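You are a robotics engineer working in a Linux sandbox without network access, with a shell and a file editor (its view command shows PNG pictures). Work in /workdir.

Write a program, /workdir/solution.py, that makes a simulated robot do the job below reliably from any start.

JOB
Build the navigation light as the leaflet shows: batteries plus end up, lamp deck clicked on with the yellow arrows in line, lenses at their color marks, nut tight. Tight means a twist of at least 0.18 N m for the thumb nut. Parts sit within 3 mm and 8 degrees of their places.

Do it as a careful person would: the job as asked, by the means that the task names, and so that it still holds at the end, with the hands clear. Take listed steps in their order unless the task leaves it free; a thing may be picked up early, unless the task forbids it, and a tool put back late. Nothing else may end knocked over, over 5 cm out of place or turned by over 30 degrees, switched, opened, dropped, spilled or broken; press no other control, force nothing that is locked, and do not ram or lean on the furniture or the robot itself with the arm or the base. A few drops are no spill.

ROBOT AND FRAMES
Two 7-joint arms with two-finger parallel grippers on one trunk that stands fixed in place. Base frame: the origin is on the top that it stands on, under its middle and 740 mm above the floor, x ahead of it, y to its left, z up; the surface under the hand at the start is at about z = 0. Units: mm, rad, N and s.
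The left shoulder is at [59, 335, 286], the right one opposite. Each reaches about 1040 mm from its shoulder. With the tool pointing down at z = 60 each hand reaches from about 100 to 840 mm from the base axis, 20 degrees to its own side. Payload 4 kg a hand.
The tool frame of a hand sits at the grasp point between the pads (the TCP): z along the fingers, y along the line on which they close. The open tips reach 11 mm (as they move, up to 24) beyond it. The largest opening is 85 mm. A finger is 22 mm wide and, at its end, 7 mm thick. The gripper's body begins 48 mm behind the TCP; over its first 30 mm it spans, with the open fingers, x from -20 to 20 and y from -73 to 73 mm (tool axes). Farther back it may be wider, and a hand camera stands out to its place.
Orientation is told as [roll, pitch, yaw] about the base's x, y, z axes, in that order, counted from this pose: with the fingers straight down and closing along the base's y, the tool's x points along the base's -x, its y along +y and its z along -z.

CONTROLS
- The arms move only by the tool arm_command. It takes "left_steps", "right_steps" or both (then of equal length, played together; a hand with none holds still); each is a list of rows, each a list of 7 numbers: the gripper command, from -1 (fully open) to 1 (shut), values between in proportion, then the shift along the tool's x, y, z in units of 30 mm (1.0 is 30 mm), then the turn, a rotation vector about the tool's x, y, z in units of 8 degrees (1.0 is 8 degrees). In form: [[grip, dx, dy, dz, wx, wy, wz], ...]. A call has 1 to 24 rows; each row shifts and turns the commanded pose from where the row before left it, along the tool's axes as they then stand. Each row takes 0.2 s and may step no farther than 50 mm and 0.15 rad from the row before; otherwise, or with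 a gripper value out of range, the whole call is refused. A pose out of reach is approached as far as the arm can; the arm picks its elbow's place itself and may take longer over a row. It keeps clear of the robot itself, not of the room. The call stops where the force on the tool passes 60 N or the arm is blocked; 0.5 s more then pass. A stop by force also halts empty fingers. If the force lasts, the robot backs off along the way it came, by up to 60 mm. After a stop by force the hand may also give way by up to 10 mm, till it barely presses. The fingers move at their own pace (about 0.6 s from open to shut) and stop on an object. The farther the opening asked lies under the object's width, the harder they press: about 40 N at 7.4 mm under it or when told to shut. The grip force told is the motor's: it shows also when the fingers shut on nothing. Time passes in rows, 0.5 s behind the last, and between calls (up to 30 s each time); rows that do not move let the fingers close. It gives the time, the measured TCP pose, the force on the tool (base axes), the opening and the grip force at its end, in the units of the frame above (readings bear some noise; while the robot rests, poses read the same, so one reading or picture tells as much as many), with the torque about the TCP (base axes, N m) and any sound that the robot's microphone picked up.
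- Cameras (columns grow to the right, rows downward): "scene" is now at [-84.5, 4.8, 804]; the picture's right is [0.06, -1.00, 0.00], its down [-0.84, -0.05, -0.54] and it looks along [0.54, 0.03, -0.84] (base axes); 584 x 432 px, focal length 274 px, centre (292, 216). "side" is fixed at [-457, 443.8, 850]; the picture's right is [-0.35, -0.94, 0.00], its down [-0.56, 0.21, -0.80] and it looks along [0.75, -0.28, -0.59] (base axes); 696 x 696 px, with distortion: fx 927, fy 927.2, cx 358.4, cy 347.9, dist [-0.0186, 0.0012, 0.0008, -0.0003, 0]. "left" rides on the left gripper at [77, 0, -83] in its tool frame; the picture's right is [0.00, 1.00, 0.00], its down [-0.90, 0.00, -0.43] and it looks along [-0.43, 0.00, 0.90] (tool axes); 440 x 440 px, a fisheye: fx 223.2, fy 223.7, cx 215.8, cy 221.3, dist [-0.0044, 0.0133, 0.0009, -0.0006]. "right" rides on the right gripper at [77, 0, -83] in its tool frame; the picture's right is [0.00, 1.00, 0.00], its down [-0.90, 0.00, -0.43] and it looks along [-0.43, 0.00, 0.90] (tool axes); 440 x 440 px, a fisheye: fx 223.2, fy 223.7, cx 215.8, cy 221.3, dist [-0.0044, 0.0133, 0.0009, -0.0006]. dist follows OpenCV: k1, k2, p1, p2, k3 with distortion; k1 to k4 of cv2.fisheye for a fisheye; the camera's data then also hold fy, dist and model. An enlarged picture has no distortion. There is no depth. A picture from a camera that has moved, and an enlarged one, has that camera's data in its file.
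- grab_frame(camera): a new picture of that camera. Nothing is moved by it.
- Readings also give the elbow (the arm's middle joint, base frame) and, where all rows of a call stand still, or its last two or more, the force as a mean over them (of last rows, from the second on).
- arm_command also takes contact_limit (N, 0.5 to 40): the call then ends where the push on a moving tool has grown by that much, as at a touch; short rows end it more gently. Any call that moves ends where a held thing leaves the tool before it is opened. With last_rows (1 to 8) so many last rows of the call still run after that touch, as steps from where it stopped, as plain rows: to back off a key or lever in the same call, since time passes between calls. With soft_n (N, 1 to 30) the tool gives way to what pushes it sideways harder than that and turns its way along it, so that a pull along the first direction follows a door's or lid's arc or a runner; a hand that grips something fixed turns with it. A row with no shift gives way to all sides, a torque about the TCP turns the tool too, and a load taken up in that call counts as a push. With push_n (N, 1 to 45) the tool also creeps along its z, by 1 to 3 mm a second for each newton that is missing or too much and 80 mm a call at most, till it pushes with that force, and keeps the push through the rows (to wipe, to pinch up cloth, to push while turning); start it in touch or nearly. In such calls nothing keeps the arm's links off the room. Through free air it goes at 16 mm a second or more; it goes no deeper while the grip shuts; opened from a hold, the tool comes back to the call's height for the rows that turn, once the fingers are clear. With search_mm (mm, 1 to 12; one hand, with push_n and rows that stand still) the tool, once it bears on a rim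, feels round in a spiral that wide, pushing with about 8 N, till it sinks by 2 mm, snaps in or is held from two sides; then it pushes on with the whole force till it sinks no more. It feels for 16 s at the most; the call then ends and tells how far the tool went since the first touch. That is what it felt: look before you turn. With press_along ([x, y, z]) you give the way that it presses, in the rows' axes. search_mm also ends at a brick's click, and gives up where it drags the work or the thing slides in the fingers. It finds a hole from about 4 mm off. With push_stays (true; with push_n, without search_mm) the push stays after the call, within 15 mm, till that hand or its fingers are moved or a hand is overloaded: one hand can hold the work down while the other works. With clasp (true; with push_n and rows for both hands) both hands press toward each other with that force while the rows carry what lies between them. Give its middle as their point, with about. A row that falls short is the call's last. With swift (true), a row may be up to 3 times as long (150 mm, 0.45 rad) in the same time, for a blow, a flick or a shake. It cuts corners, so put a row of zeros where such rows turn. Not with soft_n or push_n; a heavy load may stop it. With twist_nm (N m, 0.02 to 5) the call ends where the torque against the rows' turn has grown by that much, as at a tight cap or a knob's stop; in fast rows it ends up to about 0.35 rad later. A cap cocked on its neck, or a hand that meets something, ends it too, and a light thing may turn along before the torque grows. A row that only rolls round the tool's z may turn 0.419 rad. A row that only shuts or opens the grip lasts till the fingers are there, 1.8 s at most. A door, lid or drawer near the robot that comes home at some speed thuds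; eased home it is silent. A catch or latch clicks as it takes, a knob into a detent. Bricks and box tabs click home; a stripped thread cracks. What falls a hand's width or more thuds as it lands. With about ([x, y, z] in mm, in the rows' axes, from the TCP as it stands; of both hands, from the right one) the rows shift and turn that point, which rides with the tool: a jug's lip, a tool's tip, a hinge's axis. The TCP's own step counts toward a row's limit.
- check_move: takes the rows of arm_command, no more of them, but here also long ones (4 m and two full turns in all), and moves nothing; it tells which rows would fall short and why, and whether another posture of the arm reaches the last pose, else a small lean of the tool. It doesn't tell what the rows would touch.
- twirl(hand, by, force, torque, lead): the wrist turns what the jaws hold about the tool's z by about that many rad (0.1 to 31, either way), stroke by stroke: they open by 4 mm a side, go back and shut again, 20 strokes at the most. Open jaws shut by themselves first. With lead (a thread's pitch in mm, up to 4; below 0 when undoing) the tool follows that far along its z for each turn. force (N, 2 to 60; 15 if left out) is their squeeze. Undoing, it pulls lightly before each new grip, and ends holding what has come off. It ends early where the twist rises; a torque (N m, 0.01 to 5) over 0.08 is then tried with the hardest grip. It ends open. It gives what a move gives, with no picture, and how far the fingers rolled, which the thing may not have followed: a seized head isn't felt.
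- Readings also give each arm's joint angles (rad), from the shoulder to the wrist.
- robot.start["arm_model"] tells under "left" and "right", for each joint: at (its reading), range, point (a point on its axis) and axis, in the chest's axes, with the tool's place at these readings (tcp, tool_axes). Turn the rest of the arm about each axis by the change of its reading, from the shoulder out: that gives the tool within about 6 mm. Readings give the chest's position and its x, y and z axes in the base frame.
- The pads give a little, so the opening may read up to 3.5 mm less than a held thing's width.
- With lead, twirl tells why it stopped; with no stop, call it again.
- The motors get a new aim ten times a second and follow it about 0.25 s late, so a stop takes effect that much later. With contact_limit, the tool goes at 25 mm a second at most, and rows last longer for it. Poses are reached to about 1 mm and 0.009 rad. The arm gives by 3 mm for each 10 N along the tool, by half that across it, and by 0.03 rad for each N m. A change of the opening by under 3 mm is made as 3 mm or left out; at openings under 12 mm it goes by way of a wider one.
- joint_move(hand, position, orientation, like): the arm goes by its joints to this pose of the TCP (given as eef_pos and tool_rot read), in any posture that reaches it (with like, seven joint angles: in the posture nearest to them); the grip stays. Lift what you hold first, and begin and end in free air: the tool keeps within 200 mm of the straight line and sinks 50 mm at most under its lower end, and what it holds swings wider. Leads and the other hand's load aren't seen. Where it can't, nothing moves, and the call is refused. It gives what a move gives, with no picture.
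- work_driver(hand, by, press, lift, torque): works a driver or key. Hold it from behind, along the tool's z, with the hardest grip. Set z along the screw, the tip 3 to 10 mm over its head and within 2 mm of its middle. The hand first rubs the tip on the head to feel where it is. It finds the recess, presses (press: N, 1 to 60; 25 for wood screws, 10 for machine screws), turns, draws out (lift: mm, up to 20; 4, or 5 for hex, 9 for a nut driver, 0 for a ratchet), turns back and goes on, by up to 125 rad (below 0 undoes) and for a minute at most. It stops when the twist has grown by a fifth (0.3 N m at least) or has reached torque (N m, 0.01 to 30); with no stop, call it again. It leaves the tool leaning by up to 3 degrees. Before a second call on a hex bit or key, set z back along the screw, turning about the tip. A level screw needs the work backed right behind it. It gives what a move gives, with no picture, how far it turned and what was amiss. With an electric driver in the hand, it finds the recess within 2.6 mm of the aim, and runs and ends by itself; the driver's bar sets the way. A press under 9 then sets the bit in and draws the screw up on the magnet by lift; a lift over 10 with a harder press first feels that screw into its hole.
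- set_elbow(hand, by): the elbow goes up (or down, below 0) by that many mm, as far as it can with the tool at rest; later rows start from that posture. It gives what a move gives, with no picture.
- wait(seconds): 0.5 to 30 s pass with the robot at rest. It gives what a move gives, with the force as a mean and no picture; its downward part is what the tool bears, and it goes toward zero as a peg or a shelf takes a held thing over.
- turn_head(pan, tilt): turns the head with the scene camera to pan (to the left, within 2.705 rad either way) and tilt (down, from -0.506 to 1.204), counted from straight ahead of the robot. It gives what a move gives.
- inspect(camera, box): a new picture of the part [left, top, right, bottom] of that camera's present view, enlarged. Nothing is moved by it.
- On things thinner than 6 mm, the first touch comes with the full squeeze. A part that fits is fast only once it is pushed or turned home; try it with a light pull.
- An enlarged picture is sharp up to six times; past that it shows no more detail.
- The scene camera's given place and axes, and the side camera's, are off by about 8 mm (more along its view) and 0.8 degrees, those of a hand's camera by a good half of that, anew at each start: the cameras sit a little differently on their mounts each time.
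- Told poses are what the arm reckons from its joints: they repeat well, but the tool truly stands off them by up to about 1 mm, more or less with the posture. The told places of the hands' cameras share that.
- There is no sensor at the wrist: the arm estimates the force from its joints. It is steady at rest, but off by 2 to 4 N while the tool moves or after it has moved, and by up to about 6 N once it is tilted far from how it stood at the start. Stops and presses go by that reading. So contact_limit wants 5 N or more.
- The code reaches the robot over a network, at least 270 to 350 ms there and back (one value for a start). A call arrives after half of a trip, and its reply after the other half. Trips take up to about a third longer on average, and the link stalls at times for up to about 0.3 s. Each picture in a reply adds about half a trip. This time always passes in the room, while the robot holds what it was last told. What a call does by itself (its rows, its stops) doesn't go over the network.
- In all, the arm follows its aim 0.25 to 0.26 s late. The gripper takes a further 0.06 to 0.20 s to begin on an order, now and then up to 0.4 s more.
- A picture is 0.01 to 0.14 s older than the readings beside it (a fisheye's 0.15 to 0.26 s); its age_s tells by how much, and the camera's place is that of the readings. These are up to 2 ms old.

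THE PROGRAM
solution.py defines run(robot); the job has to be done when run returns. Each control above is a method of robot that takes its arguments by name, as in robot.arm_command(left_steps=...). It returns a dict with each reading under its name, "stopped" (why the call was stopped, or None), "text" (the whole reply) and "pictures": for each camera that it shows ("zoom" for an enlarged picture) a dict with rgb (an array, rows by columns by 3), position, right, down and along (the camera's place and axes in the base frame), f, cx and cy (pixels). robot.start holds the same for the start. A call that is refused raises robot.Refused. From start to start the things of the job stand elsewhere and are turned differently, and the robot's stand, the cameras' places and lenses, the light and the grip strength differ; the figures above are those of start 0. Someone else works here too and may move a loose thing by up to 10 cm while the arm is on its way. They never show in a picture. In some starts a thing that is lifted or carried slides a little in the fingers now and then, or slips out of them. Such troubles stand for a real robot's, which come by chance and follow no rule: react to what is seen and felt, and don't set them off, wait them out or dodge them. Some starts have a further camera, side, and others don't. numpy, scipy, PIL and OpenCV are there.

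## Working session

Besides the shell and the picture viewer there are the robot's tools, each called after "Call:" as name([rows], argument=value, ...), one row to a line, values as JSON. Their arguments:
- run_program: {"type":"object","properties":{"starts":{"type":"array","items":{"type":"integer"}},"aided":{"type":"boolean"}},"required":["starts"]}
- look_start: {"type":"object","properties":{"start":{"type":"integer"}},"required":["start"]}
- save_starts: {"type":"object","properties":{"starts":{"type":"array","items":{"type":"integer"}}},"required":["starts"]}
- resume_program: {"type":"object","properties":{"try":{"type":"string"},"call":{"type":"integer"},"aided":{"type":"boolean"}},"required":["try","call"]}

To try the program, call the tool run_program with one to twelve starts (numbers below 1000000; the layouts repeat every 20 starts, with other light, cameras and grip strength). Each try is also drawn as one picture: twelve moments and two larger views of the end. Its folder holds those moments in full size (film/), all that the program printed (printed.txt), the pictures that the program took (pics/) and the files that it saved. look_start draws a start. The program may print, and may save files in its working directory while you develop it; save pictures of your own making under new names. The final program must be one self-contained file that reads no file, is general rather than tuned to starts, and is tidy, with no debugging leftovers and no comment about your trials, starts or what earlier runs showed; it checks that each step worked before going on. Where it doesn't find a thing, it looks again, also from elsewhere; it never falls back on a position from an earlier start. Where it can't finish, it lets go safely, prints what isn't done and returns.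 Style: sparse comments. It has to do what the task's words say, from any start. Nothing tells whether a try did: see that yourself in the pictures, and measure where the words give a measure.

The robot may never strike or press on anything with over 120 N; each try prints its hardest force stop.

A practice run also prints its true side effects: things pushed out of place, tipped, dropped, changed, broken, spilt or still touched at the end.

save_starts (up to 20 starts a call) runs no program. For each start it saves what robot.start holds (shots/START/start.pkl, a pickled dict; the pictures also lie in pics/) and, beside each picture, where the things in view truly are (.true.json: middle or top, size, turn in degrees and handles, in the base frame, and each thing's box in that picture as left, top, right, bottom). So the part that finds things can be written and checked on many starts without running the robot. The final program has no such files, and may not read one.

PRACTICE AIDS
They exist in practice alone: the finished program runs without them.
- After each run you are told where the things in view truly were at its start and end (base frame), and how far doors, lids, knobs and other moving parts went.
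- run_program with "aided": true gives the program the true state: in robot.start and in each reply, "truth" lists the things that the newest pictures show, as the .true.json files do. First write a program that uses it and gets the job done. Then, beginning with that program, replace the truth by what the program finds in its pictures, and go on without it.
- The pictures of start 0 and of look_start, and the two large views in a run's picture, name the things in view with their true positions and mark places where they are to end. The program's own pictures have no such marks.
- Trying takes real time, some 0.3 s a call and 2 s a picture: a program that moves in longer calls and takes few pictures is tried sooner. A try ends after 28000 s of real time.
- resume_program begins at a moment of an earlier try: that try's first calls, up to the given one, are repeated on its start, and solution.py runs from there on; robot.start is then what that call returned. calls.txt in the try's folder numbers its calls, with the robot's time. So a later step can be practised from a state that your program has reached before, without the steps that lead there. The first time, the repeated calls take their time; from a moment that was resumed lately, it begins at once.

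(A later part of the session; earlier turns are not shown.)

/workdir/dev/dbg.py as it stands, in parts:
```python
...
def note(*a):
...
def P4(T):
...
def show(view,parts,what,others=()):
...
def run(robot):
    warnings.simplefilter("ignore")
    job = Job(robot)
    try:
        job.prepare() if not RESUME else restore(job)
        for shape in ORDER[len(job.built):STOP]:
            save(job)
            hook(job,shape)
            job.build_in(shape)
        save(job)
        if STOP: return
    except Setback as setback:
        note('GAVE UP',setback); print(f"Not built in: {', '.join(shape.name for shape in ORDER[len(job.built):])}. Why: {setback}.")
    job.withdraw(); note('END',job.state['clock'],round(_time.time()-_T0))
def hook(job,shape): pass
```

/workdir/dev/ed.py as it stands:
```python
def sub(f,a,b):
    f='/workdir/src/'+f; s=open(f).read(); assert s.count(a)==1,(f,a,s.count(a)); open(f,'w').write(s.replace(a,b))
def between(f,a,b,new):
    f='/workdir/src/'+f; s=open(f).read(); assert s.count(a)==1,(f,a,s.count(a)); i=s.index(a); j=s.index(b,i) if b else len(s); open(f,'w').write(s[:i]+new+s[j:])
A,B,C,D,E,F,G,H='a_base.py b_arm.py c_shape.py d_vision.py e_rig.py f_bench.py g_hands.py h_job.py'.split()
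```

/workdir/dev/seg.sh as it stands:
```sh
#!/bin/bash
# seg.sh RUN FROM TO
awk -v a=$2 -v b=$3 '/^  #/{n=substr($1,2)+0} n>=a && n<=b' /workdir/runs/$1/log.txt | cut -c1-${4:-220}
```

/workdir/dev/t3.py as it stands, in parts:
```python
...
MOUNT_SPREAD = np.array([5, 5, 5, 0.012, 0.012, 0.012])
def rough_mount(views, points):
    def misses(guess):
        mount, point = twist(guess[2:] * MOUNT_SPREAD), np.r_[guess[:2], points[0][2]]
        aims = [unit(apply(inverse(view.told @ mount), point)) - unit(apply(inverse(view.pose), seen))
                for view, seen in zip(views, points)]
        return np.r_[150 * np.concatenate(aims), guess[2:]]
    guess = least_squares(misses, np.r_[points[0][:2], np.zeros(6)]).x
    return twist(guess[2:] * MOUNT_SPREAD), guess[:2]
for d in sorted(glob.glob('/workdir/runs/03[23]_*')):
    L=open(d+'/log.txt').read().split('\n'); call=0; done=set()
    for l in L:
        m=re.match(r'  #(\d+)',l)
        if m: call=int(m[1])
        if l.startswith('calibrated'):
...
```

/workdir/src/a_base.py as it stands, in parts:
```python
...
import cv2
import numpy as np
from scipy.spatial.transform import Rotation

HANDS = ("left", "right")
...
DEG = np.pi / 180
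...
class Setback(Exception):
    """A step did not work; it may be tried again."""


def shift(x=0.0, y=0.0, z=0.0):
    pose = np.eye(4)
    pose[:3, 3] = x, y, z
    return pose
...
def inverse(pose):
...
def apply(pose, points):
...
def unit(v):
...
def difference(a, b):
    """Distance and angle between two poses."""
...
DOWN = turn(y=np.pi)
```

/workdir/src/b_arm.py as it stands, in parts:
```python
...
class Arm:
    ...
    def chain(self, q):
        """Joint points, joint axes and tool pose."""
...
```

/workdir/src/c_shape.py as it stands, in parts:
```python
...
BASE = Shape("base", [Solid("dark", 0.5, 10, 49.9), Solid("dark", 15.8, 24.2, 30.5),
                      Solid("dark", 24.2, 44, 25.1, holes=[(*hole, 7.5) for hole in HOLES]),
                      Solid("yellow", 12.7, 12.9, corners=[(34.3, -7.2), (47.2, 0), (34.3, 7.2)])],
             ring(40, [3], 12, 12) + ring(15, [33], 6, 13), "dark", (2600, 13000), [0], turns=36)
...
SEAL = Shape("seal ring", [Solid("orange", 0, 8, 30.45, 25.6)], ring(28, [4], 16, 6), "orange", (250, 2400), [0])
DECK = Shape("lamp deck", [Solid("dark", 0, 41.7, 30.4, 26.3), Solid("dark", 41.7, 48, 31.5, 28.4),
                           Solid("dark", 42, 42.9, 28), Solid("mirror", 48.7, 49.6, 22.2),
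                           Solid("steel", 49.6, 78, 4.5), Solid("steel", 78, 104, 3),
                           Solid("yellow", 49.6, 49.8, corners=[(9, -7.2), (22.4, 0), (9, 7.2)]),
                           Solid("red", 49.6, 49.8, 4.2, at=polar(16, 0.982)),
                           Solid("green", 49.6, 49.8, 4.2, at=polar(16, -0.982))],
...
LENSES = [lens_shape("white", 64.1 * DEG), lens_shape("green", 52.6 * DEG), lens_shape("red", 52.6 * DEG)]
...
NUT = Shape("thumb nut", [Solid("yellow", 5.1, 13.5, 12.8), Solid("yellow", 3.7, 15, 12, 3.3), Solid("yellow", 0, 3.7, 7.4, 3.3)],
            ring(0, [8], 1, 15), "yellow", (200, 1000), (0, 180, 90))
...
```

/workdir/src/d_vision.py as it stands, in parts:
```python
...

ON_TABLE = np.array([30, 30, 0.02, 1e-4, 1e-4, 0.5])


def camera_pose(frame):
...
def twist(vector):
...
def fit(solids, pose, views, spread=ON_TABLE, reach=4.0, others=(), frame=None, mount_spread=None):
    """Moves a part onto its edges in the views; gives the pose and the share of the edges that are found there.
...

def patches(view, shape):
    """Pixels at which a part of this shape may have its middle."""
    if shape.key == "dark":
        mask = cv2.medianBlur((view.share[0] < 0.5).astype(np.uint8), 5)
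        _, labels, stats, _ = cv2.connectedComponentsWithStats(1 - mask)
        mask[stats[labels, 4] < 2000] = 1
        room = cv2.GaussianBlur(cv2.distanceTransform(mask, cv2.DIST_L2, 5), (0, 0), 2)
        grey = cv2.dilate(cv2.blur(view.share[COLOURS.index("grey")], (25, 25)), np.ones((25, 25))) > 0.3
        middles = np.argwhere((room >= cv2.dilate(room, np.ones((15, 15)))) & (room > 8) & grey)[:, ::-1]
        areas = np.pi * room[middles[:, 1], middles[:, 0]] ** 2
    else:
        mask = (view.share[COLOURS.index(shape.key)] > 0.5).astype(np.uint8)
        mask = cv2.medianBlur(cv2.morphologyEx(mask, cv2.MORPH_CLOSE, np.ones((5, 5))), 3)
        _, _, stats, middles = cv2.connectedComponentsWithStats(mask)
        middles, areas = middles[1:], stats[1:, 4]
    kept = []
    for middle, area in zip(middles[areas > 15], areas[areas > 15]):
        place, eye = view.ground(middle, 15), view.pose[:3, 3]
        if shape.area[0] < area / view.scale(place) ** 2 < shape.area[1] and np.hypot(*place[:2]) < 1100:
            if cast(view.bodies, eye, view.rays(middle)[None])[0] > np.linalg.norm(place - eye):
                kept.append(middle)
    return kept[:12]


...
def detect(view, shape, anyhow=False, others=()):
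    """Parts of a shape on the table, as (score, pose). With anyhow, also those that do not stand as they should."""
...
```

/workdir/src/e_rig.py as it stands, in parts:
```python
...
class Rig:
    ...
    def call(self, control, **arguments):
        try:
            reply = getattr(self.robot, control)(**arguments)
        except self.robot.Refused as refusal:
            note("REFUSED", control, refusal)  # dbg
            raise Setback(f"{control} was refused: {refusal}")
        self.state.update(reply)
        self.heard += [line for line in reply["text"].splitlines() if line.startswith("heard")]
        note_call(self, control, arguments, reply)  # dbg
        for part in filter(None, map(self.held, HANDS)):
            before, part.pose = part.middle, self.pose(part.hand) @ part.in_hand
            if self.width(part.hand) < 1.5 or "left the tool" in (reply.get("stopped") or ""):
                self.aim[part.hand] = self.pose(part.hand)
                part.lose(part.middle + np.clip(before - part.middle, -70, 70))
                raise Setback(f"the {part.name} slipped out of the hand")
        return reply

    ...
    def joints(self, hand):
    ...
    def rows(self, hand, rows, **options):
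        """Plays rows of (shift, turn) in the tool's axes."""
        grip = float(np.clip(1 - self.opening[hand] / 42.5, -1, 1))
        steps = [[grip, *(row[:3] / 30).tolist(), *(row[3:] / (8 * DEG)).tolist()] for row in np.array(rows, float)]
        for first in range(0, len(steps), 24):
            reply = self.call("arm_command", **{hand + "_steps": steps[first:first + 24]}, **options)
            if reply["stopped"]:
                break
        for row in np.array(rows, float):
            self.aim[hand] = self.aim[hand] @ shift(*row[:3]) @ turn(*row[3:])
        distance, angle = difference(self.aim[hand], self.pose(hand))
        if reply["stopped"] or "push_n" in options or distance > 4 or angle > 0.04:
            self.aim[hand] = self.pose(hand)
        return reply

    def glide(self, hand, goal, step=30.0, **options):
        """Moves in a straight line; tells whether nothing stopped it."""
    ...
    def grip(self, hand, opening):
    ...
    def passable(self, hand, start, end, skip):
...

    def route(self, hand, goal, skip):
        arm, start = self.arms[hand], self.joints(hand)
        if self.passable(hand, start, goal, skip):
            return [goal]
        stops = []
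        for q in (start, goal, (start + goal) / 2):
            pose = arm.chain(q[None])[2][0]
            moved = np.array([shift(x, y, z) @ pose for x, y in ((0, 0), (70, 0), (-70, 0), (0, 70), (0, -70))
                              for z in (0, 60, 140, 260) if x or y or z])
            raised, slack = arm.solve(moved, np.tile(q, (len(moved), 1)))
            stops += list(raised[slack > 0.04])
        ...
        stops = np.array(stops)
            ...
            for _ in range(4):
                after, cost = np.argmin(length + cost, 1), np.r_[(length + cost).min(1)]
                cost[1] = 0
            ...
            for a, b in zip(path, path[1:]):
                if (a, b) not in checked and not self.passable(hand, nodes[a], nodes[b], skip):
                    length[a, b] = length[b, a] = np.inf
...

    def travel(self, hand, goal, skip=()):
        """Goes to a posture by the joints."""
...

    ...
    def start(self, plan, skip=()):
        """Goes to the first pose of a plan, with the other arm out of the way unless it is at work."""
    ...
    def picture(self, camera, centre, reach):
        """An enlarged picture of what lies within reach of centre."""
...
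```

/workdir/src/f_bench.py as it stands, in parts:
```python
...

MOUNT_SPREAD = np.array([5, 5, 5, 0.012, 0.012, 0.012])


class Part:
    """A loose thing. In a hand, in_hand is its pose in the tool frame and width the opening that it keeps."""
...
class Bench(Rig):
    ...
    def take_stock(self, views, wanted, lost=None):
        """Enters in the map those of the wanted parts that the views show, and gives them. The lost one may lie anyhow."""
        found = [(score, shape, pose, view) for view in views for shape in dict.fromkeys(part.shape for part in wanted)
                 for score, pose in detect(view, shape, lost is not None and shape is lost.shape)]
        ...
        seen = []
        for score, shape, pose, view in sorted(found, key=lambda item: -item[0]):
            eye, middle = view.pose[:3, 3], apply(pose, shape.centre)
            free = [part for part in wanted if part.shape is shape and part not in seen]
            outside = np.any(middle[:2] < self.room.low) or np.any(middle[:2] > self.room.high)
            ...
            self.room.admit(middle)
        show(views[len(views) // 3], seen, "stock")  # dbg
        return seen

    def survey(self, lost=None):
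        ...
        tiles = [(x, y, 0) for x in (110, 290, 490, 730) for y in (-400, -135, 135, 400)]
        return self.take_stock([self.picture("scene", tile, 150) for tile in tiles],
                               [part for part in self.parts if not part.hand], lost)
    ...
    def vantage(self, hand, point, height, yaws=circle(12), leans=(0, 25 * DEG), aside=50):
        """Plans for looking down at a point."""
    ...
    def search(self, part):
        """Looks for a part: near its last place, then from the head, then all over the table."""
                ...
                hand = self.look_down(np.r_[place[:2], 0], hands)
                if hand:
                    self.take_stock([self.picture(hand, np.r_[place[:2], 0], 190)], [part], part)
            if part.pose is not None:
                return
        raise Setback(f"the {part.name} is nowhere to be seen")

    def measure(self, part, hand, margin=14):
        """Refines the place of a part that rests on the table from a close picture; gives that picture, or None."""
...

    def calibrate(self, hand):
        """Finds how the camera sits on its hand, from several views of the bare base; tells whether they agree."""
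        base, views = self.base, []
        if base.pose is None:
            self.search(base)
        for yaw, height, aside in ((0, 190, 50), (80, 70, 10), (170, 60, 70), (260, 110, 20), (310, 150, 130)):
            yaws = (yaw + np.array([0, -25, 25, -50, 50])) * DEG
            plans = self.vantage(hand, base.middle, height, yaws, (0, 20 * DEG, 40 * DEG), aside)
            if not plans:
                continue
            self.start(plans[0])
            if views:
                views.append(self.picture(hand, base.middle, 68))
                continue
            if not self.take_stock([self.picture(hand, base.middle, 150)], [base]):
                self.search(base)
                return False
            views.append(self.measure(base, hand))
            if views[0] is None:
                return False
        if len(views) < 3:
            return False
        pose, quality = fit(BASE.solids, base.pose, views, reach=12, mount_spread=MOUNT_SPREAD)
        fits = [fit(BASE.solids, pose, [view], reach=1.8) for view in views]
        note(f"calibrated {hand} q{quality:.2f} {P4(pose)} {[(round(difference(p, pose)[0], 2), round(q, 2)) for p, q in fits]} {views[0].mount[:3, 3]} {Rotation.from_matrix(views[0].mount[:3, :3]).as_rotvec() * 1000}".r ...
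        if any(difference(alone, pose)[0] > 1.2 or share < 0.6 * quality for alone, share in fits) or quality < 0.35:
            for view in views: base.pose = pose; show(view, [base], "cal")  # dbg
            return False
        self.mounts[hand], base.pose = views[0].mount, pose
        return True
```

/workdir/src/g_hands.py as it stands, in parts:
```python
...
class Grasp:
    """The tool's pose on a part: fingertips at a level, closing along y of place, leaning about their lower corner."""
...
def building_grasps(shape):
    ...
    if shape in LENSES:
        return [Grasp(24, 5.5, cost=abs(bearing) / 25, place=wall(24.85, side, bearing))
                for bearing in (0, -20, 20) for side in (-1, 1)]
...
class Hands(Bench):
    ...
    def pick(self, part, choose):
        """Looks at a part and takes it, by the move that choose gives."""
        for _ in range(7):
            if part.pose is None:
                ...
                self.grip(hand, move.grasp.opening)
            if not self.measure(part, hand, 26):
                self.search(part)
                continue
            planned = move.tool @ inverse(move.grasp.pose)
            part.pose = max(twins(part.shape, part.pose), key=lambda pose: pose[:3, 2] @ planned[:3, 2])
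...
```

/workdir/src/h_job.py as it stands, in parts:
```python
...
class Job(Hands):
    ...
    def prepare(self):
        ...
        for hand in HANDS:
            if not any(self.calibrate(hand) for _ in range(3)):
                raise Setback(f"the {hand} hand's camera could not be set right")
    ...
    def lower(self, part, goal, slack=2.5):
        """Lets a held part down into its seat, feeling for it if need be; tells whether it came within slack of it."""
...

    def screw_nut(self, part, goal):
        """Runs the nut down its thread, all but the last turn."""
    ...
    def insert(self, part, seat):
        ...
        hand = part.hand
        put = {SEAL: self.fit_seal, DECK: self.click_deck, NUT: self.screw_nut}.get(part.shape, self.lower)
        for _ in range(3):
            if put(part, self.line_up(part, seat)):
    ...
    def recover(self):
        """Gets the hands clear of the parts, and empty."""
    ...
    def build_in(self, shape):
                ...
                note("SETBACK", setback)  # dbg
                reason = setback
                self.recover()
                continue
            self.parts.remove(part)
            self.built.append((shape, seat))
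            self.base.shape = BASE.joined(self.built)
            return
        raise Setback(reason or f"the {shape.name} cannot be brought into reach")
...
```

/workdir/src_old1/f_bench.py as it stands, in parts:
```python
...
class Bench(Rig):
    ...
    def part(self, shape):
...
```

```bash
cd /workdir/dev; python - <<'X'
from ed import *
sub(A,"import numpy as np\n","import numpy as np\nfrom scipy.optimize import least_squares\n")
sub(A,'''    """A step did not work; it may be tried again."""
''','''    """A step did not work; it may be tried again."""


class Missing(Setback):
    """A part was looked for everywhere, in vain."""
''')
sub(F,'raise Setback(f"the {part.name} is nowhere to be seen")','raise Missing(f"the {part.name} is nowhere to be seen")')
sub(F,'''MOUNT_SPREAD = np.array([5, 5, 5, 0.012, 0.012, 0.012])


''','''
''')
sub(D,'''ON_TABLE = np.array([30, 30, 0.02, 1e-4, 1e-4, 0.5])
''','''ON_TABLE = np.array([30, 30, 0.02, 1e-4, 1e-4, 0.5])
MOUNT_SPREAD = np.array([5, 5, 5, 0.012, 0.012, 0.012])
''')
sub(D,'''def patches(view, shape):''','''def rough_mount(views, points):
    """The camera's mount with which the points, one as seen in each view, fall together; and their common place."""
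    def misses(guess):
        mount, point = twist(guess[2:] * MOUNT_SPREAD), np.r_[guess[:2], points[0][2]]
        aims = [unit(apply(inverse(view.told @ mount), point)) - unit(apply(inverse(view.pose), seen))
                for view, seen in zip(views, points)]
        return np.r_[150 * np.concatenate(aims), guess[2:]]

    guess = least_squares(misses, np.r_[points[0][:2], np.zeros(6)]).x
    return twist(guess[2:] * MOUNT_SPREAD), guess[:2]


def patches(view, shape):''')
sub(F,'''        found = [(score, shape, pose, view) for view in views for shape''','''        found = [(score, shape, pose, view.pose[:3, 3]) for view in views for shape''')
sub(F,'''        for score, shape, pose, view in sorted(found, key=lambda item: -item[0]):
            eye, middle = view.pose[:3, 3], apply(pose, shape.centre)
''','''        for score, shape, pose, eye in sorted(found, key=lambda item: -item[0]):
            middle = apply(pose, shape.centre)
''')
sub(F,'''        show(views[len(views) // 3], seen, "stock")  # dbg
''','''        if isinstance(views, list): show(views[0], seen, "stock")  # dbg
''')
sub(F,'''        return self.take_stock([self.picture("scene", tile, 150) for tile in tiles],''','''        return self.take_stock((self.picture("scene", tile, 150) for tile in tiles),''')
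between(F,'    def calibrate(self, hand):',None,'''    def calibrate(self, hand):
        """Finds how the camera sits on its hand, from several views of the bare base; tells whether they agree."""
        base, views, sightings = self.base, [], []
        if base.pose is None:
            self.search(base)
        for yaw, height, aside in ((0, 190, 50), (80, 70, 10), (170, 60, 70), (260, 110, 20), (310, 150, 130)):
            yaws = (yaw + np.array([0, -25, 25, -50, 50])) * DEG
            plans = self.vantage(hand, base.middle, height, yaws, (0, 20 * DEG, 40 * DEG), aside)
            if not plans:
                continue
            self.start(plans[0])
            view = self.picture(hand, base.middle, 72 if views else 90)
            found = [(score, pose) for score, pose in detect(view, BASE) if difference(pose, base.pose)[0] < 40]
            note("   cal", [(round(float(s), 2), P4(p)) for s, p in found])  # dbg
            if found:
                views.append(view)
                sightings.append(max(found, key=lambda sighting: sighting[0]))
                base.pose = sightings[0][1]
            elif not views:
                self.search(base)
                return False
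        if len(views) < 3:
            return False
        mount, place = rough_mount(views, [apply(pose, (0, 0, 15)) for _, pose in sightings])
        for view in views:
            view.mount = mount
        pose = max(sightings, key=lambda sighting: sighting[0])[1]
        pose, quality = fit(BASE.solids, shift(*place - pose[:2, 3]) @ pose, views, reach=8, mount_spread=MOUNT_SPREAD)
        fits = [fit(BASE.solids, pose, [view], reach=1.8) for view in views]
        note(f"calibrated {hand} q{quality:.2f} {P4(pose)} {[(round(difference(p, pose)[0], 2), round(q, 2)) for p, q in fits]} {views[0].mount[:3, 3]} {Rotation.from_matrix(views[0].mount[:3, :3]).as_rotvec() * 1000}".replace("np.float64", ""))  # dbg
        if any(difference(alone, pose)[0] > 1.2 or share < 0.6 * quality for alone, share in fits) or quality < 0.35:
            for view in views: base.pose = pose; show(view, [base], "cal")  # dbg
            return False
        self.mounts[hand], base.pose = views[0].mount, pose
        return self.measure(base, hand) is not None
''')
sub(H,"if not any(self.calibrate(hand) for _ in range(3)):","if not any(self.calibrate(hand) for _ in range(5)):")
sub(G,"return [Grasp(24, 5.5,","return [Grasp(26.3, 5.5,")
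sub(H,'''    def screw_nut(self, part, goal):''','''    def fit_lens(self, part, goal):
        """A lens may cling to the inner finger, so the open hand eases inward, and then shuts to feel whether it is empty."""
        hand = part.hand
        if not self.lower(part, goal):
            return False
        part.hand = None
        self.grip(hand, 12.6)
        self.glide(hand, shift(*2.5 * unit((goal - self.pose(hand))[:2, 3])) @ self.aim[hand], step=1.3)
        self.glide(hand, shift(z=20) @ self.aim[hand], step=5)
        if self.grip(hand, 0.0) > 3:
            part.hand = hand
            return False
        self.glide(hand, shift(z=45) @ self.aim[hand], step=15)
        return True

    def screw_nut(self, part, goal):''')
sub(H,'''        put = {SEAL: self.fit_seal, DECK: self.click_deck, NUT: self.screw_nut}.get(part.shape, self.lower)
''','''        put = {SEAL: self.fit_seal, DECK: self.click_deck, NUT: self.screw_nut,
               **dict.fromkeys(LENSES, self.fit_lens)}.get(part.shape, self.lower)
''')
sub(H,'''                reason = setback
                self.recover()
                continue
''','''                self.recover()
                if isinstance(setback, Missing) and isinstance(reason, Missing):
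                    raise
                reason = setback
                continue
''')
X
sed -i "s/job.withdraw(); note('END',job.state\['clock'\],round(_time.time()-_T0))/job.withdraw(); import resource; note('END',job.state['clock'],round(_time.time()-_T0),resource.getrusage(0).ru_maxrss\/\/1024)/" dbg.py; grep -n END dbg.py; head -12 ../src/f_bench.py; ./seg.sh 033_start48 330 410 200 | grep -v "^  #" | head -70
```

```text
78:    job.withdraw(); import resource; note('END',job.state['clock'],round(_time.time()-_T0),resource.getrusage(0).ru_maxrss//1024)


# ---------------------------------------------------------------- keeping track of the parts


class Part:
    """A loose thing. In a hand, in_hand is its pose in the tool frame and width the opening that it keeps."""

    def __init__(self, shape):
        self.shape, self.name = shape, shape.name
        self.pose = self.hand = self.in_hand = self.width = self.lost_near = None
        self.exact = False
   seen green lens 0.89 (166.7 92.7 27.6|y-75.3 t90.0) was None
pick green lens left False cost 4.76 tool (188.2 114.6 26.0|y-134.4 t45.0) goal (231.4 19.3 0.0|y30.0 t0.0)
   measure green lens 0.43 (161.2 96.5 27.6|y-26.1 t90.0) was (166.7 92.7 27.6|y-75.3 t90.0) TRUE d[ 1.2 -3.5  0.1] y-44.0 t90
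search green lens [179.2  105.5    6.14]
   seen green lens 0.88 (161.9 97.0 27.6|y-88.0 t90.0) was None
pick green lens left False cost 3.88 tool (183.5 118.8 26.0|y-134.7 t45.0) goal (231.4 19.3 0.0|y30.0 t0.0)
   measure green lens 0.42 (161.1 95.6 27.6|y-1.7 t90.0) was (161.9 97.0 27.6|y-88.0 t90.0) TRUE d[-3.5  0.7  0.1] y-44.0 t90
search green lens [174.53 109.69   6.14]
   seen green lens 0.87 (162.2 97.0 27.6|y-116.3 t90.0) was None
pick green lens left False cost 3.87 tool (183.8 118.8 26.0|y-134.9 t45.0) goal (231.4 19.3 0.0|y30.0 t0.0)
   measure green lens 0.42 (161.4 95.5 27.6|y-55.0 t90.0) was (162.2 97.0 27.6|y-116.3 t90.0) TRUE d[-3.2  0.7  0.1] y-44.0 t90
search green lens [174.78 109.69   6.14]
   seen green lens 0.86 (161.9 96.9 27.6|y-97.8 t90.0) was None
pick green lens left False cost 3.91 tool (183.5 118.7 26.0|y-134.8 t45.0) goal (231.4 19.3 0.0|y30.0 t0.0)
   measure green lens 0.40 (161.2 96.4 27.6|y-29.6 t90.0) was (161.9 96.9 27.6|y-97.8 t90.0) TRUE d[-3.5  0.7  0.1] y-44.0 t90
search green lens [174.47 109.65   6.14]
   seen green lens 0.86 (162.2 97.0 27.6|y-100.0 t90.0) was None
pick green lens left False cost 3.91 tool (183.8 118.8 26.0|y-134.7 t45.0) goal (231.4 19.3 0.0|y30.0 t0.0)
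   measure green lens 0.42 (162.0 97.1 27.6|y-15.6 t90.0) was (162.2 97.0 27.6|y-100.0 t90.0) TRUE d[-3.2  0.7  0.1] y-44.0 t90
search green lens [174.83 109.71   6.14]
   seen green lens 0.88 (162.0 96.8 27.6|y-123.7 t90.0) was None
pick green lens left False cost 3.91 tool (183.6 118.6 26.0|y-134.8 t45.0) goal (231.4 19.3 0.0|y30.0 t0.0)
   measure green lens 0.42 (161.4 96.8 27.6|y-44.2 t90.0) was (162.0 96.8 27.6|y-123.7 t90.0) TRUE d[-3.4  0.5  0.1] y-44.0 t90
search green lens [174.57 109.52   6.14]
   seen green lens 0.87 (161.8 96.9 27.6|y-103.3 t90.0) was None
pick green lens left False cost 3.90 tool (183.4 118.7 26.0|y-134.7 t45.0) goal (231.4 19.3 0.0|y30.0 t0.0)
   measure green lens 0.43 (161.2 96.1 27.6|y-12.0 t90.0) was (161.8 96.9 27.6|y-103.3 t90.0) TRUE d[-3.6  0.6  0.1] y-44.0 t90
search green lens [174.37 109.6    6.14]
   seen green lens 0.87 (162.0 97.0 27.6|y-106.5 t90.0) was None
SETBACK the green lens does not keep its place
pick green lens left False cost 3.90 tool (183.5 118.8 26.0|y-134.6 t45.0) goal (231.4 19.3 0.0|y30.0 t0.0)
   measure green lens 0.40 (161.1 94.1 27.6|y-88.5 t90.0) was (162.0 97.0 27.6|y-106.5 t90.0) TRUE d[-3.4  0.7  0.1] y-44.0 t90
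search green lens [174.57 109.71   6.14]
   seen green lens 0.87 (161.8 97.1 27.6|y-122.0 t90.0) was None
pick green lens left False cost 3.89 tool (183.4 118.9 26.0|y-134.7 t45.0) goal (231.4 19.3 0.0|y30.0 t0.0)
   measure green lens 0.41 (161.7 96.2 27.6|y9.0 t90.0) was (161.8 97.1 27.6|y-122.0 t90.0) TRUE d[-3.6  0.8  0.1] y-44.0 t90
search green lens [174.42 109.79   6.14]
   seen green lens 0.87 (162.2 96.9 27.6|y-124.5 t90.0) was None
pick green lens left False cost 3.88 tool (183.8 118.6 26.0|y-134.8 t45.0) goal (231.4 19.3 0.0|y30.0 t0.0)
   measure green lens 0.41 (161.3 96.4 27.6|y-67.6 t90.0) was (162.2 96.9 27.6|y-124.5 t90.0) TRUE d[-3.2  0.6  0.1] y-44.0 t90
search green lens [174.78 109.56   6.14]
   seen green lens 0.87 (161.8 97.0 27.6|y-118.4 t90.0) was None
pick green lens left False cost 3.88 tool (183.5 118.7 26.0|y-134.8 t45.0) goal (231.4 19.3 0.0|y30.0 t0.0)
   measure green lens 0.50 (161.1 97.0 27.6|y-119.8 t90.0) was (161.8 97.0 27.6|y-118.4 t90.0) TRUE d[-3.6  0.7  0.1] y-44.0 t90
REFUSED joint_move it found no way there; nothing moved
SETBACK joint_move was refused: it found no way there; nothing moved
REFUSED joint_move it found no way there; nothing moved
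search green lens [173.74 109.95 138.  ]
   seen green lens 0.79 (300.9 104.0 27.6|y-3.6 t90.0) was None
pick green lens right False cost 4.29 tool (305.9 102.7 26.0|y164.9 t45.0) goal (268.6 19.3 0.0|y150.0 t0.0)
   measure green lens 0.86 (303.6 103.2 27.6|y8.9 t90.0) was (300.9 104.0 27.6|y-3.6 t90.0) TRUE d[-2.8 -0.7  0.1] y76.0 t90
```

```bash
cd /workdir/dev; ./seg.sh 033_start48 340 352 200; ./seg.sh 033_start48 394 410 260; ls ../runs/033_start48/o34[0-9]* ../runs/033_start48/o35[0-2]*
```

```text
  #341 [584.1] joint r  p[206.4, 275.7, 225.4] r[-0.434, 0.002, -2.096] F[-0.4, -2.3, -0.7] Tz-0.03 w12.8/0.1  
  #342 [586.3] joint r  p[110.2, 139.5, 249.7] r[-0.003, 0.001, -1.571] F[-0.6, 0.3, -0.3] Tz0.01 w12.8/0.1  heard: thud
   seen green lens 0.89 (166.7 92.7 27.6|y-75.3 t90.0) was None
pick green lens left False cost 4.76 tool (188.2 114.6 26.0|y-134.4 t45.0) goal (231.4 19.3 0.0|y30.0 t0.0)
  #344 [591.8] joint r  p[510.7, -328.6, 643.7] r[0.12, 0.784, -2.974] F[-0.7, 2.9, 1.2] Tz-0.33 w12.8/0.1  
  #345 [598.1] joint l  p[229.7, 157.4, 86.3] r[0.0, -0.778, -2.342] F[-0.2, -0.2, 0.8] Tz0.33 w85.2/0.1  
  #346 [599.5] arm_c l  p[230.1, 157.4, 86.5] r[0.0, -0.785, -2.344] F[-0.5, 0.0, 1.4] Tz0.35 w62.4/0.0  
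   measure green lens 0.43 (161.2 96.5 27.6|y-26.1 t90.0) was (166.7 92.7 27.6|y-75.3 t90.0) TRUE d[ 1.2 -3.5  0.1] y-44.0 t90
search green lens [179.2  105.5    6.14]
  #348 [603.9] joint l  p[189.1, 105.1, 250.1] r[-0.003, -0.004, 3.138] F[-0.8, 1.5, 0.5] Tz0.13 w62.4/0.1  
   seen green lens 0.88 (161.9 97.0 27.6|y-88.0 t90.0) was None
pick green lens left False cost 3.88 tool (183.5 118.8 26.0|y-134.7 t45.0) goal (231.4 19.3 0.0|y30.0 t0.0)
  #350 [608.3] joint l  p[225.2, 161.6, 86.0] r[0.004, -0.785, -2.354] F[-1.3, 1.3, 2.2] Tz0.52 w62.4/0.1  
  #351 [609.3] arm_c l  p[225.4, 161.5, 86.0] r[0.005, -0.783, -2.356] F[-1.1, 1.4, 2.2] Tz0.49 w62.4/0.2  
   measure green lens 0.42 (161.1 95.6 27.6|y-1.7 t90.0) was (161.9 97.0 27.6|y-88.0 t90.0) TRUE d[-3.5  0.7  0.1] y-44.0 t90
search green lens [174.53 109.69   6.14]
  #395 [698.5] joint l  p[225.8, 161.9, 86.1] r[-0.005, -0.783, -2.349] F[-0.5, -0.1, 2.5] Tz0.32 w62.4/0.1  
  #396 [699.5] arm_c l  p[225.9, 161.8, 86.3] r[-0.006, -0.782, -2.351] F[-0.6, -0.3, 2.5] Tz0.32 w62.4/0.1  
   measure green lens 0.50 (161.1 97.0 27.6|y-119.8 t90.0) was (161.8 97.0 27.6|y-118.4 t90.0) TRUE d[-3.6  0.7  0.1] y-44.0 t90
  #398 [701.7] arm_c l  p[197.6, 134.7, 48.5] r[-0.002, -0.789, -2.348] F[0.9, 1.7, 0.7] Tz0.26 w62.4/0.0  
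  #399 [703.9] arm_c l {'contact_limit': 9} p[183.1, 117.6, 25.4] r[0.0, -0.789, -2.348] F[0.9, 1.3, 1.2] Tz0.27 w62.4/0.0  
  #400 [705.8] arm_c l  p[183.3, 117.8, 25.6] r[0.0, -0.787, -2.348] F[0.8, 1.3, 1.5] Tz0.27 w43.6/36.8  
  #401 [707.5] arm_c l  p[183.0, 118.7, 97.5] r[0.001, -0.787, -2.349] F[-0.4, 0.8, 1.6] Tz0.22 w43.6/36.5  
  #402 [709.2] joint l  p[182.5, 118.8, 157.5] r[0.0, -0.784, -2.353] F[-1.8, 1.5, 0.9] Tz0.46 w43.6/36.5  
REFUSED joint_move it found no way there; nothing moved
SETBACK joint_move was refused: it found no way there; nothing moved
REFUSED joint_move it found no way there; nothing moved
  #403 [711.9] joint l  p[169.7, 123.1, 148.0] r[0.002, -0.67, -2.412] F[-0.1, 0.4, -0.4] Tz0.27 w0.0/29.3 STOP:stopped (left hand): the held thing left the tool; the commanded pose is now the measured one heard: thud | stopped (left hand): the held thing left
search green lens [173.74 109.95 138.  ]
  #404 [715.1] joint l  p[183.5, 109.8, 250.2] r[0.0, 0.0, -3.138] F[-1.1, 1.8, 0.3] Tz0.14 w0.0/30.0  
   seen green lens 0.79 (300.9 104.0 27.6|y-3.6 t90.0) was None
pick green lens right False cost 4.29 tool (305.9 102.7 26.0|y164.9 t45.0) goal (268.6 19.3 0.0|y150.0 t0.0)
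  #406 [719.5] joint l  p[511.0, 329.2, 643.5] r[0.719, 0.361, -1.953] F[-0.7, 0.5, -1.3] Tz-0.03 w0.0/29.5  
  #407 [727.8] joint r  p[248.3, 118.0, 85.5] r[0.004, 0.787, 2.878] F[-2.3, 1.9, 0.0] Tz-0.14 w12.8/0.2  
  #408 [729.2] arm_c r  p[248.4, 118.1, 85.8] r[0.002, 0.787, 2.878] F[-2.3, 1.9, 0.0] Tz-0.14 w62.4/0.1  
   measure green lens 0.86 (303.6 103.2 27.6|y8.9 t90.0) was (300.9 104.0 27.6|y-3.6 t90.0) TRUE d[-2.8 -0.7  0.1] y76.0 t90
  #410 [731.5] arm_c r  p[286.0, 108.6, 49.3] r[-0.009, 0.785, 2.859] F[-1.8, 2.1, 0.8] Tz-0.35 w62.4/0.0  
../runs/033_start48/o340_right_stock.jpg
../runs/033_start48/o343_right_stock.jpg
../runs/033_start48/o347_left_measure.jpg
../runs/033_start48/o349_left_stock.jpg
../runs/033_start48/o352_left_measure.jpg
```

```bash
cd /workdir; python mont.py 2 600 runs/033_start48/o352_left_measure.jpg runs/033_start48/o349_left_stock.jpg; ls m.png dev/m.png 2>&1
```

```text
ls: cannot access 'dev/m.png': No such file or directory
m.png
```

View /workdir/m.png

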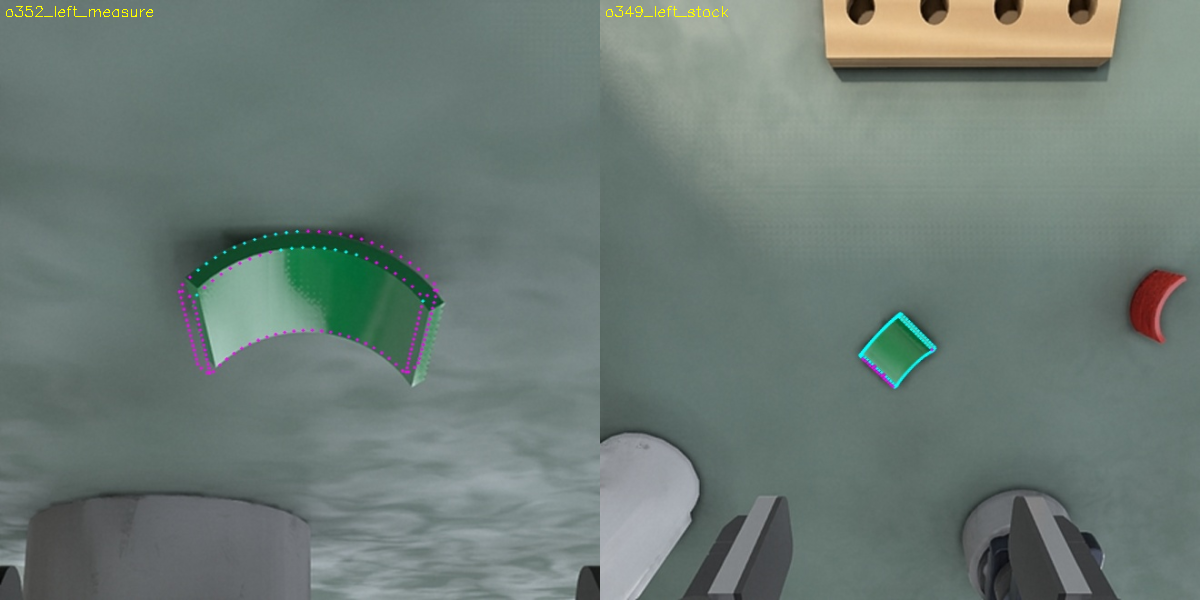

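```bash
cd /workdir/dev; python - <<'X'
from ed import *
sub(A,'''class Missing(Setback):''','''class Refusal(Setback):
    """The robot would not carry out a call."""


class Missing(Setback):''')
sub(E,'raise Setback(f"{control} was refused: {refusal}")','raise Refusal(f"{control} was refused: {refusal}")')
sub(E,'''    def route(self, hand, goal, skip):
        arm, start = self.arms[hand], self.joints(hand)
        if self.passable(hand, start, goal, skip):
''','''    def route(self, hand, goal, skip, refused):
        """Postures that lead to the goal, leaving out the legs that were refused."""
        def free(a, b):
            return all(np.abs(np.r_[a, b] - leg).max() > 0.2 for leg in refused) and self.passable(hand, a, b, skip)

        arm, start = self.arms[hand], self.joints(hand)
        if free(start, goal):
''')
sub(E,"not self.passable(hand, nodes[a], nodes[b], skip):","not free(nodes[a], nodes[b]):")
sub(E,"after, cost = np.argmin(length + cost, 1), np.r_[(length + cost).min(1)]","after, cost = np.argmin(length + cost, 1), (length + cost).min(1)")
between(E,"    def travel(self, hand, goal, skip=()):","            self.aim[hand] = self.pose(hand)\n            if reply",'''    def travel(self, hand, goal, skip=(), refused=()):
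        """Goes to a posture by the joints."""
        for q in self.route(hand, goal, skip, refused):
            pose = self.arms[hand].chain(q[None])[2][0]
            angles = Rotation.from_matrix((pose @ DOWN)[:3, :3]).as_euler("xyz")
            try:
                reply = self.call("joint_move", hand=hand, position=pose[:3, 3].tolist(), orientation=angles.tolist(),
                                  like=q.tolist())
            except Refusal:
                if len(refused) == 4:
                    raise
                return self.travel(hand, goal, skip, (*refused, np.r_[self.joints(hand), q]))
''')
sub(F,'''                if hand:
                    self.take_stock([self.picture(hand, np.r_[place[:2], 0], 190)], [part], part)
''','''                if hand and self.take_stock([self.picture(hand, np.r_[place[:2], 0], 190)], [part], part):
                    self.measure(part, hand)
''')
sub(G,'''        """Looks at a part and takes it, by the move that choose gives."""
''','''        """Looks at a part and takes it, by the move that choose gives. Where glare spoils that look, one from above does."""
        seen_from_above = False
''')
sub(G,'''            if not self.measure(part, hand, 26):
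                self.search(part)
                continue
''','''            if not self.measure(part, hand, 26) and not seen_from_above:
                before = part.middle
                self.search(part)
                seen_from_above = part.exact and np.linalg.norm(part.middle - before) < 10
                continue
''')
X
cd ..; ./mk.py
```

```text
(no output)
```

Call:
run_program(starts=[46,57,55,48,58,25], aided=true)

```text
start 46: the program ran to its end; ended at 877 s after 405 calls; force stops 0; side effects: none; picture: runs/038_start46/film.png
truly, at the start (base frame, mm): light base middle [337.0, -116.0, 22.0], turned 80.0 degrees; battery middle [492.0, -126.0, 25.0], turned -110.0 degrees; battery middle [492.0, 173.0, 25.0], turned -9.0 degrees; battery middle [315.0, 155.0, 25.0], turned -99.0 degrees; battery middle [318.0, -237.0, 25.0], turned -126.0 degrees; seal ring middle [243.0, 76.0, 4.0], turned 8.0 degrees; lamp ring middle [141.0, -248.0, 10.0], turned -175.0 degrees; lens segment middle [227.0, 243.0, 18.0], turned 62.0 degrees; lens segment middle [465.0, 38.0, 18.0], turned -80.0 degrees; lens segment middle [96.0, 249.0, 18.0], turned -54.0 degrees; lid middle [415.0, -348.0, 8.0], turned -177.0 degrees; lamp deck middle [144.0, -160.0, 32.0], turned 158.0 degrees; thumb nut middle [232.0, -382.0, 8.0], turned 70.0 degrees; cell block middle [370.0, 118.0, 9.0], turned -90.0 degrees; navigation light leaflet middle [625.0, -91.0, 133.0], turned -89.0 degrees
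truly, at the end (base frame, mm): light base middle [334.0, -117.0, 22.0], turned 65.0 degrees; battery middle [339.0, -129.0, 43.0], turned -60.0 degrees; battery middle [322.0, -122.0, 43.0], turned -29.0 degrees; battery middle [348.0, -112.0, 43.0], turned 102.0 degrees; battery middle [329.0, -103.0, 43.0], turned -95.0 degrees; seal ring middle [333.0, -117.0, 28.0], turned -18.0 degrees; lamp ring middle [334.0, -117.0, 90.0], turned -160.0 degrees; lens segment middle [316.0, -128.0, 92.0], turned -149.0 degrees; lens segment middle [331.0, -96.0, 92.0], turned 98.0 degrees; lens segment middle [351.0, -125.0, 92.0], turned -26.0 degrees; lid middle [334.0, -117.0, 116.0], turned 177.0 degrees; lamp deck middle [334.0, -117.0, 84.0], turned 65.0 degrees; thumb nut middle [334.0, -117.0, 131.0], turned -29.0 degrees

start 57: the program ran to its end; ended at 849 s after 403 calls; force stops 0; side effects: none; picture: runs/038_start57/film.png
truly, at the start (base frame, mm): light base middle [315.0, -29.0, 22.0], turned 92.0 degrees; battery middle [415.0, -16.0, 25.0], turned 23.0 degrees; battery middle [397.0, -99.0, 25.0], turned -17.0 degrees; battery middle [193.0, -10.0, 25.0], turned 77.0 degrees; battery middle [341.0, 236.0, 25.0], turned -60.0 degrees; seal ring middle [231.0, 84.0, 4.0], turned -12.0 degrees; lamp ring middle [358.0, -168.0, 10.0], turned 40.0 degrees; lens segment middle [420.0, 189.0, 18.0], turned 179.0 degrees; lens segment middle [345.0, 309.0, 18.0], turned -147.0 degrees; lens segment middle [252.0, 197.0, 18.0], turned -147.0 degrees; lid middle [205.0, -321.0, 8.0], turned 70.0 degrees; lamp deck middle [116.0, -51.0, 32.0], turned -1.0 degrees; thumb nut middle [375.0, -214.0, 8.0], turned -149.0 degrees;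 navigation light leaflet middle [593.0, -3.0, 133.0], turned -86.0 degrees; cell block middle [370.0, 118.0, 9.0], turned -90.0 degrees
truly, at the end (base frame, mm): light base middle [309.0, -23.0, 22.0], turned 93.0 degrees; battery middle [300.0, -33.0, 43.0], turned 10.0 degrees; battery middle [319.0, -13.0, 43.0], turned -10.0 degrees; battery middle [320.0, -32.0, 43.0], turned -26.0 degrees; battery middle [300.0, -14.0, 43.0], turned -122.0 degrees; seal ring middle [309.0, -23.0, 28.0], turned -30.0 degrees; lamp ring middle [309.0, -23.0, 90.0], turned 67.0 degrees; lens segment middle [298.0, -41.0, 92.0], turned -120.0 degrees; lens segment middle [297.0, -5.0, 92.0], turned 126.0 degrees; lens segment middle [328.0, -21.0, 92.0], turned 3.0 degrees; lid middle [309.0, -23.0, 116.0], turned 110.0 degrees; lamp deck middle [309.0, -23.0, 84.0], turned 94.0 degrees; thumb nut middle [309.0, -23.0, 131.0], turned 146.0 degrees

start 55: the program ran to its end; ended at 135 s after 61 calls; force stops 0; side effects: none; picture: runs/038_start55/film.png
truly, at the start (base frame, mm): light base middle [270.0, -2.0, 22.0], turned 90.0 degrees; battery middle [369.0, -134.0, 25.0], turned -72.0 degrees; battery middle [253.0, 297.0, 25.0], turned -70.0 degrees; battery middle [197.0, 92.0, 25.0], turned -159.0 degrees; battery middle [235.0, 75.0, 25.0], turned 92.0 degrees; seal ring middle [291.0, -174.0, 4.0], turned -179.0 degrees; lamp ring middle [398.0, 23.0, 10.0], turned 37.0 degrees; lens segment middle [404.0, -26.0, 18.0], turned 53.0 degrees; lens segment middle [83.0, 195.0, 18.0], turned 16.0 degrees; lens segment middle [406.0, 131.0, 18.0], turned -36.0 degrees; lid middle [129.0, -21.0, 8.0], turned 20.0 degrees; lamp deck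 middle [132.0, -196.0, 32.0], turned -147.0 degrees; thumb nut middle [305.0, -272.0, 8.0], turned 33.0 degrees; navigation light leaflet middle [562.0, -107.0, 133.0], turned -94.0 degrees; cell block middle [320.0, 168.0, 9.0], turned -90.0 degrees
truly, at the end (base frame, mm): light base middle [270.0, -2.0, 22.0], turned 90.0 degrees; battery middle [369.0, -134.0, 25.0], turned -72.0 degrees; battery middle [253.0, 297.0, 25.0], turned -70.0 degrees; battery middle [197.0, 92.0, 25.0], turned -159.0 degrees; battery middle [200.0, -71.0, 7.0], turned -45.0 degrees; seal ring middle [291.0, -174.0, 4.0], turned -179.0 degrees; lamp ring middle [398.0, 23.0, 10.0], turned 37.0 degrees; lens segment middle [404.0, -26.0, 18.0], turned 53.0 degrees; lens segment middle [83.0, 195.0, 18.0], turned 16.0 degrees; lens segment middle [406.0, 131.0, 18.0], turned -36.0 degrees; lid middle [129.0, -21.0, 8.0], turned 20.0 degrees; lamp deck middle [132.0, -196.0, 32.0], turned -147.0 degrees; thumb nut middle [305.0, -272.0, 8.0], turned 33.0 degrees
Not built in: battery, battery, battery, battery, seal ring, lamp deck, lamp ring, white lens, green lens, red lens, lid, thumb nut. Why: no hand reaches the battery.

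start 48: the program ran to its end; ended at 994 s after 487 calls; force stops 0; side effects: none; picture: runs/038_start48/film.png
truly, at the start (base frame, mm): light base middle [340.0, -183.0, 22.0], turned 167.0 degrees; battery middle [458.0, -71.0, 25.0], turned -93.0 degrees; battery middle [311.0, 160.0, 25.0], turned 106.0 degrees; battery middle [374.0, -80.0, 25.0], turned 18.0 degrees; battery middle [249.0, -11.0, 25.0], turned -105.0 degrees; seal ring middle [186.0, 234.0, 4.0], turned -7.0 degrees; lamp ring middle [430.0, -237.0, 10.0], turned -179.0 degrees; lens segment middle [212.0, -67.0, 18.0], turned 85.0 degrees; lens segment middle [147.0, -8.0, 18.0], turned -107.0 degrees; lens segment middle [292.0, 69.0, 18.0], turned 14.0 degrees; lid middle [433.0, -309.0, 8.0], turned -89.0 degrees; lamp deck middle [184.0, -186.0, 32.0], turned 164.0 degrees; thumb nut middle [307.0, -368.0, 8.0], turned 140.0 degrees; cell block middle [370.0, 68.0, 9.0], turned -90.0 degrees; navigation light leaflet middle [624.0, -24.0, 133.0], turned -91.0 degrees
truly, at the end (base frame, mm): light base middle [336.0, -179.0, 22.0], turned 152.0 degrees; battery middle [340.0, -191.0, 43.0], turned -87.0 degrees; battery middle [323.0, -182.0, 43.0], turned 62.0 degrees; battery middle [332.0, -165.0, 43.0], turned 44.0 degrees; battery middle [349.0, -175.0, 43.0], turned 152.0 degrees; seal ring middle [336.0, -179.0, 28.0], turned 15.0 degrees; lamp ring middle [336.0, -178.0, 90.0], turned -176.0 degrees; lens segment middle [347.0, -197.0, 92.0], turned -62.0 degrees; lens segment middle [315.0, -180.0, 92.0], turned -174.0 degrees; lens segment middle [345.0, -162.0, 92.0], turned 61.0 degrees; lid middle [336.0, -178.0, 115.0], turned -70.0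 degrees; lamp deck middle [336.0, -178.0, 84.0], turned 152.0 degrees; thumb nut middle [336.0, -178.0, 131.0], turned 2.0 degrees

start 58: the program ran to its end; ended at 1042 s after 433 calls; force stops 0; side effects: none; picture: runs/038_start58/film.png
truly, at the start (base frame, mm): light base middle [259.0, -53.0, 22.0], turned -76.0 degrees; battery middle [383.0, 290.0, 25.0], turned 0.0 degrees; battery middle [368.0, 14.0, 25.0], turned 113.0 degrees; battery middle [434.0, 22.0, 25.0], turned 134.0 degrees; battery middle [208.0, 366.0, 25.0], turned 57.0 degrees; seal ring middle [292.0, 303.0, 4.0], turned 108.0 degrees; lamp ring middle [246.0, -244.0, 10.0], turned 68.0 degrees; lens segment middle [291.0, 74.0, 18.0], turned -25.0 degrees; lens segment middle [422.0, 401.0, 18.0], turned -135.0 degrees; lens segment middle [271.0, 200.0, 18.0], turned 106.0 degrees; lid middle [381.0, -229.0, 8.0], turned -173.0 degrees; lamp deck middle [61.0, -124.0, 32.0], turned -160.0 degrees; thumb nut middle [276.0, -355.0, 8.0], turned 130.0 degrees; navigation light leaflet middle [593.0, 88.0, 133.0], turned -97.0 degrees; cell block middle [370.0, 168.0, 9.0], turned -90.0 degrees
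truly, at the end (base frame, mm): light base middle [237.0, -147.0, 22.0], turned 122.0 degrees; battery middle [234.0, -161.0, 43.0], turned -163.0 degrees; battery middle [224.0, -144.0, 43.0], turned -41.0 degrees; battery middle [251.0, -151.0, 43.0], turned -59.0 degrees; battery middle [240.0, -133.0, 43.0], turned -146.0 degrees; seal ring middle [238.0, -147.0, 28.0], turned -18.0 degrees; lamp ring middle [237.0, -147.0, 90.0], turned -102.0 degrees; lens segment middle [236.0, -168.0, 92.0], turned -93.0 degrees; lens segment middle [218.0, -137.0, 92.0], turned 153.0 degrees; lens segment middle [254.0, -137.0, 92.0], turned 29.0 degrees; lid middle [238.0, -147.0, 116.0], turned 37.0 degrees; lamp deck middle [237.0, -147.0, 84.0], turned 121.0 degrees; thumb nut middle [237.0, -147.0, 131.0], turned -53.0 degrees

start 25: the program ran to its end; ended at 1345 s after 664 calls; force stops 0; side effects: none; picture: runs/038_start25/film.png
truly, at the start (base frame, mm): light base middle [211.0, -99.0, 22.0], turned 93.0 degrees; battery middle [205.0, 169.0, 25.0], turned 127.0 degrees; battery middle [276.0, 224.0, 25.0], turned -7.0 degrees; battery middle [118.0, 120.0, 25.0], turned -132.0 degrees; battery middle [330.0, -3.0, 25.0], turned -17.0 degrees; seal ring middle [54.0, -154.0, 4.0], turned 176.0 degrees; lamp ring middle [312.0, -381.0, 10.0], turned 69.0 degrees; lens segment middle [110.0, 50.0, 18.0], turned -61.0 degrees; lens segment middle [307.0, -159.0, 18.0], turned 64.0 degrees; lens segment middle [193.0, 2.0, 18.0], turned 85.0 degrees; lid middle [203.0, -370.0, 8.0], turned 157.0 degrees; lamp deck middle [182.0, -206.0, 32.0], turned 164.0 degrees; thumb nut middle [225.0, -491.0, 8.0], turned -144.0 degrees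; navigation light leaflet middle [470.0, -178.0, 133.0], turned -88.0 degrees; cell block middle [270.0, 68.0, 9.0], turned -90.0 degrees
truly, at the end (base frame, mm): light base middle [212.0, -105.0, 22.0], turned 91.0 degrees; battery middle [221.0, -94.0, 43.0], turned -27.0 degrees; battery middle [202.0, -115.0, 43.0], turned -143.0 degrees; battery middle [221.0, -114.0, 43.0], turned -137.0 degrees; battery middle [202.0, -95.0, 43.0], turned -61.0 degrees; seal ring middle [212.0, -105.0, 28.0], turned 177.0 degrees; lamp ring middle [212.0, -104.0, 91.0], turned 130.0 degrees; lens segment middle [200.0, -122.0, 93.0], turned -124.0 degrees; lens segment middle [200.0, -87.0, 93.0], turned 122.0 degrees; lens segment middle [231.0, -105.0, 93.0], turned -1.0 degrees; lid middle [212.0, -105.0, 117.0], turned 116.0 degrees; lamp deck middle [212.0, -104.0, 85.0], turned 89.0 degrees; thumb nut middle [212.0, -104.0, 133.0], turned -173.0 degrees
Not built in: thumb nut. Why: the thumb nut is nowhere to be seen.
```

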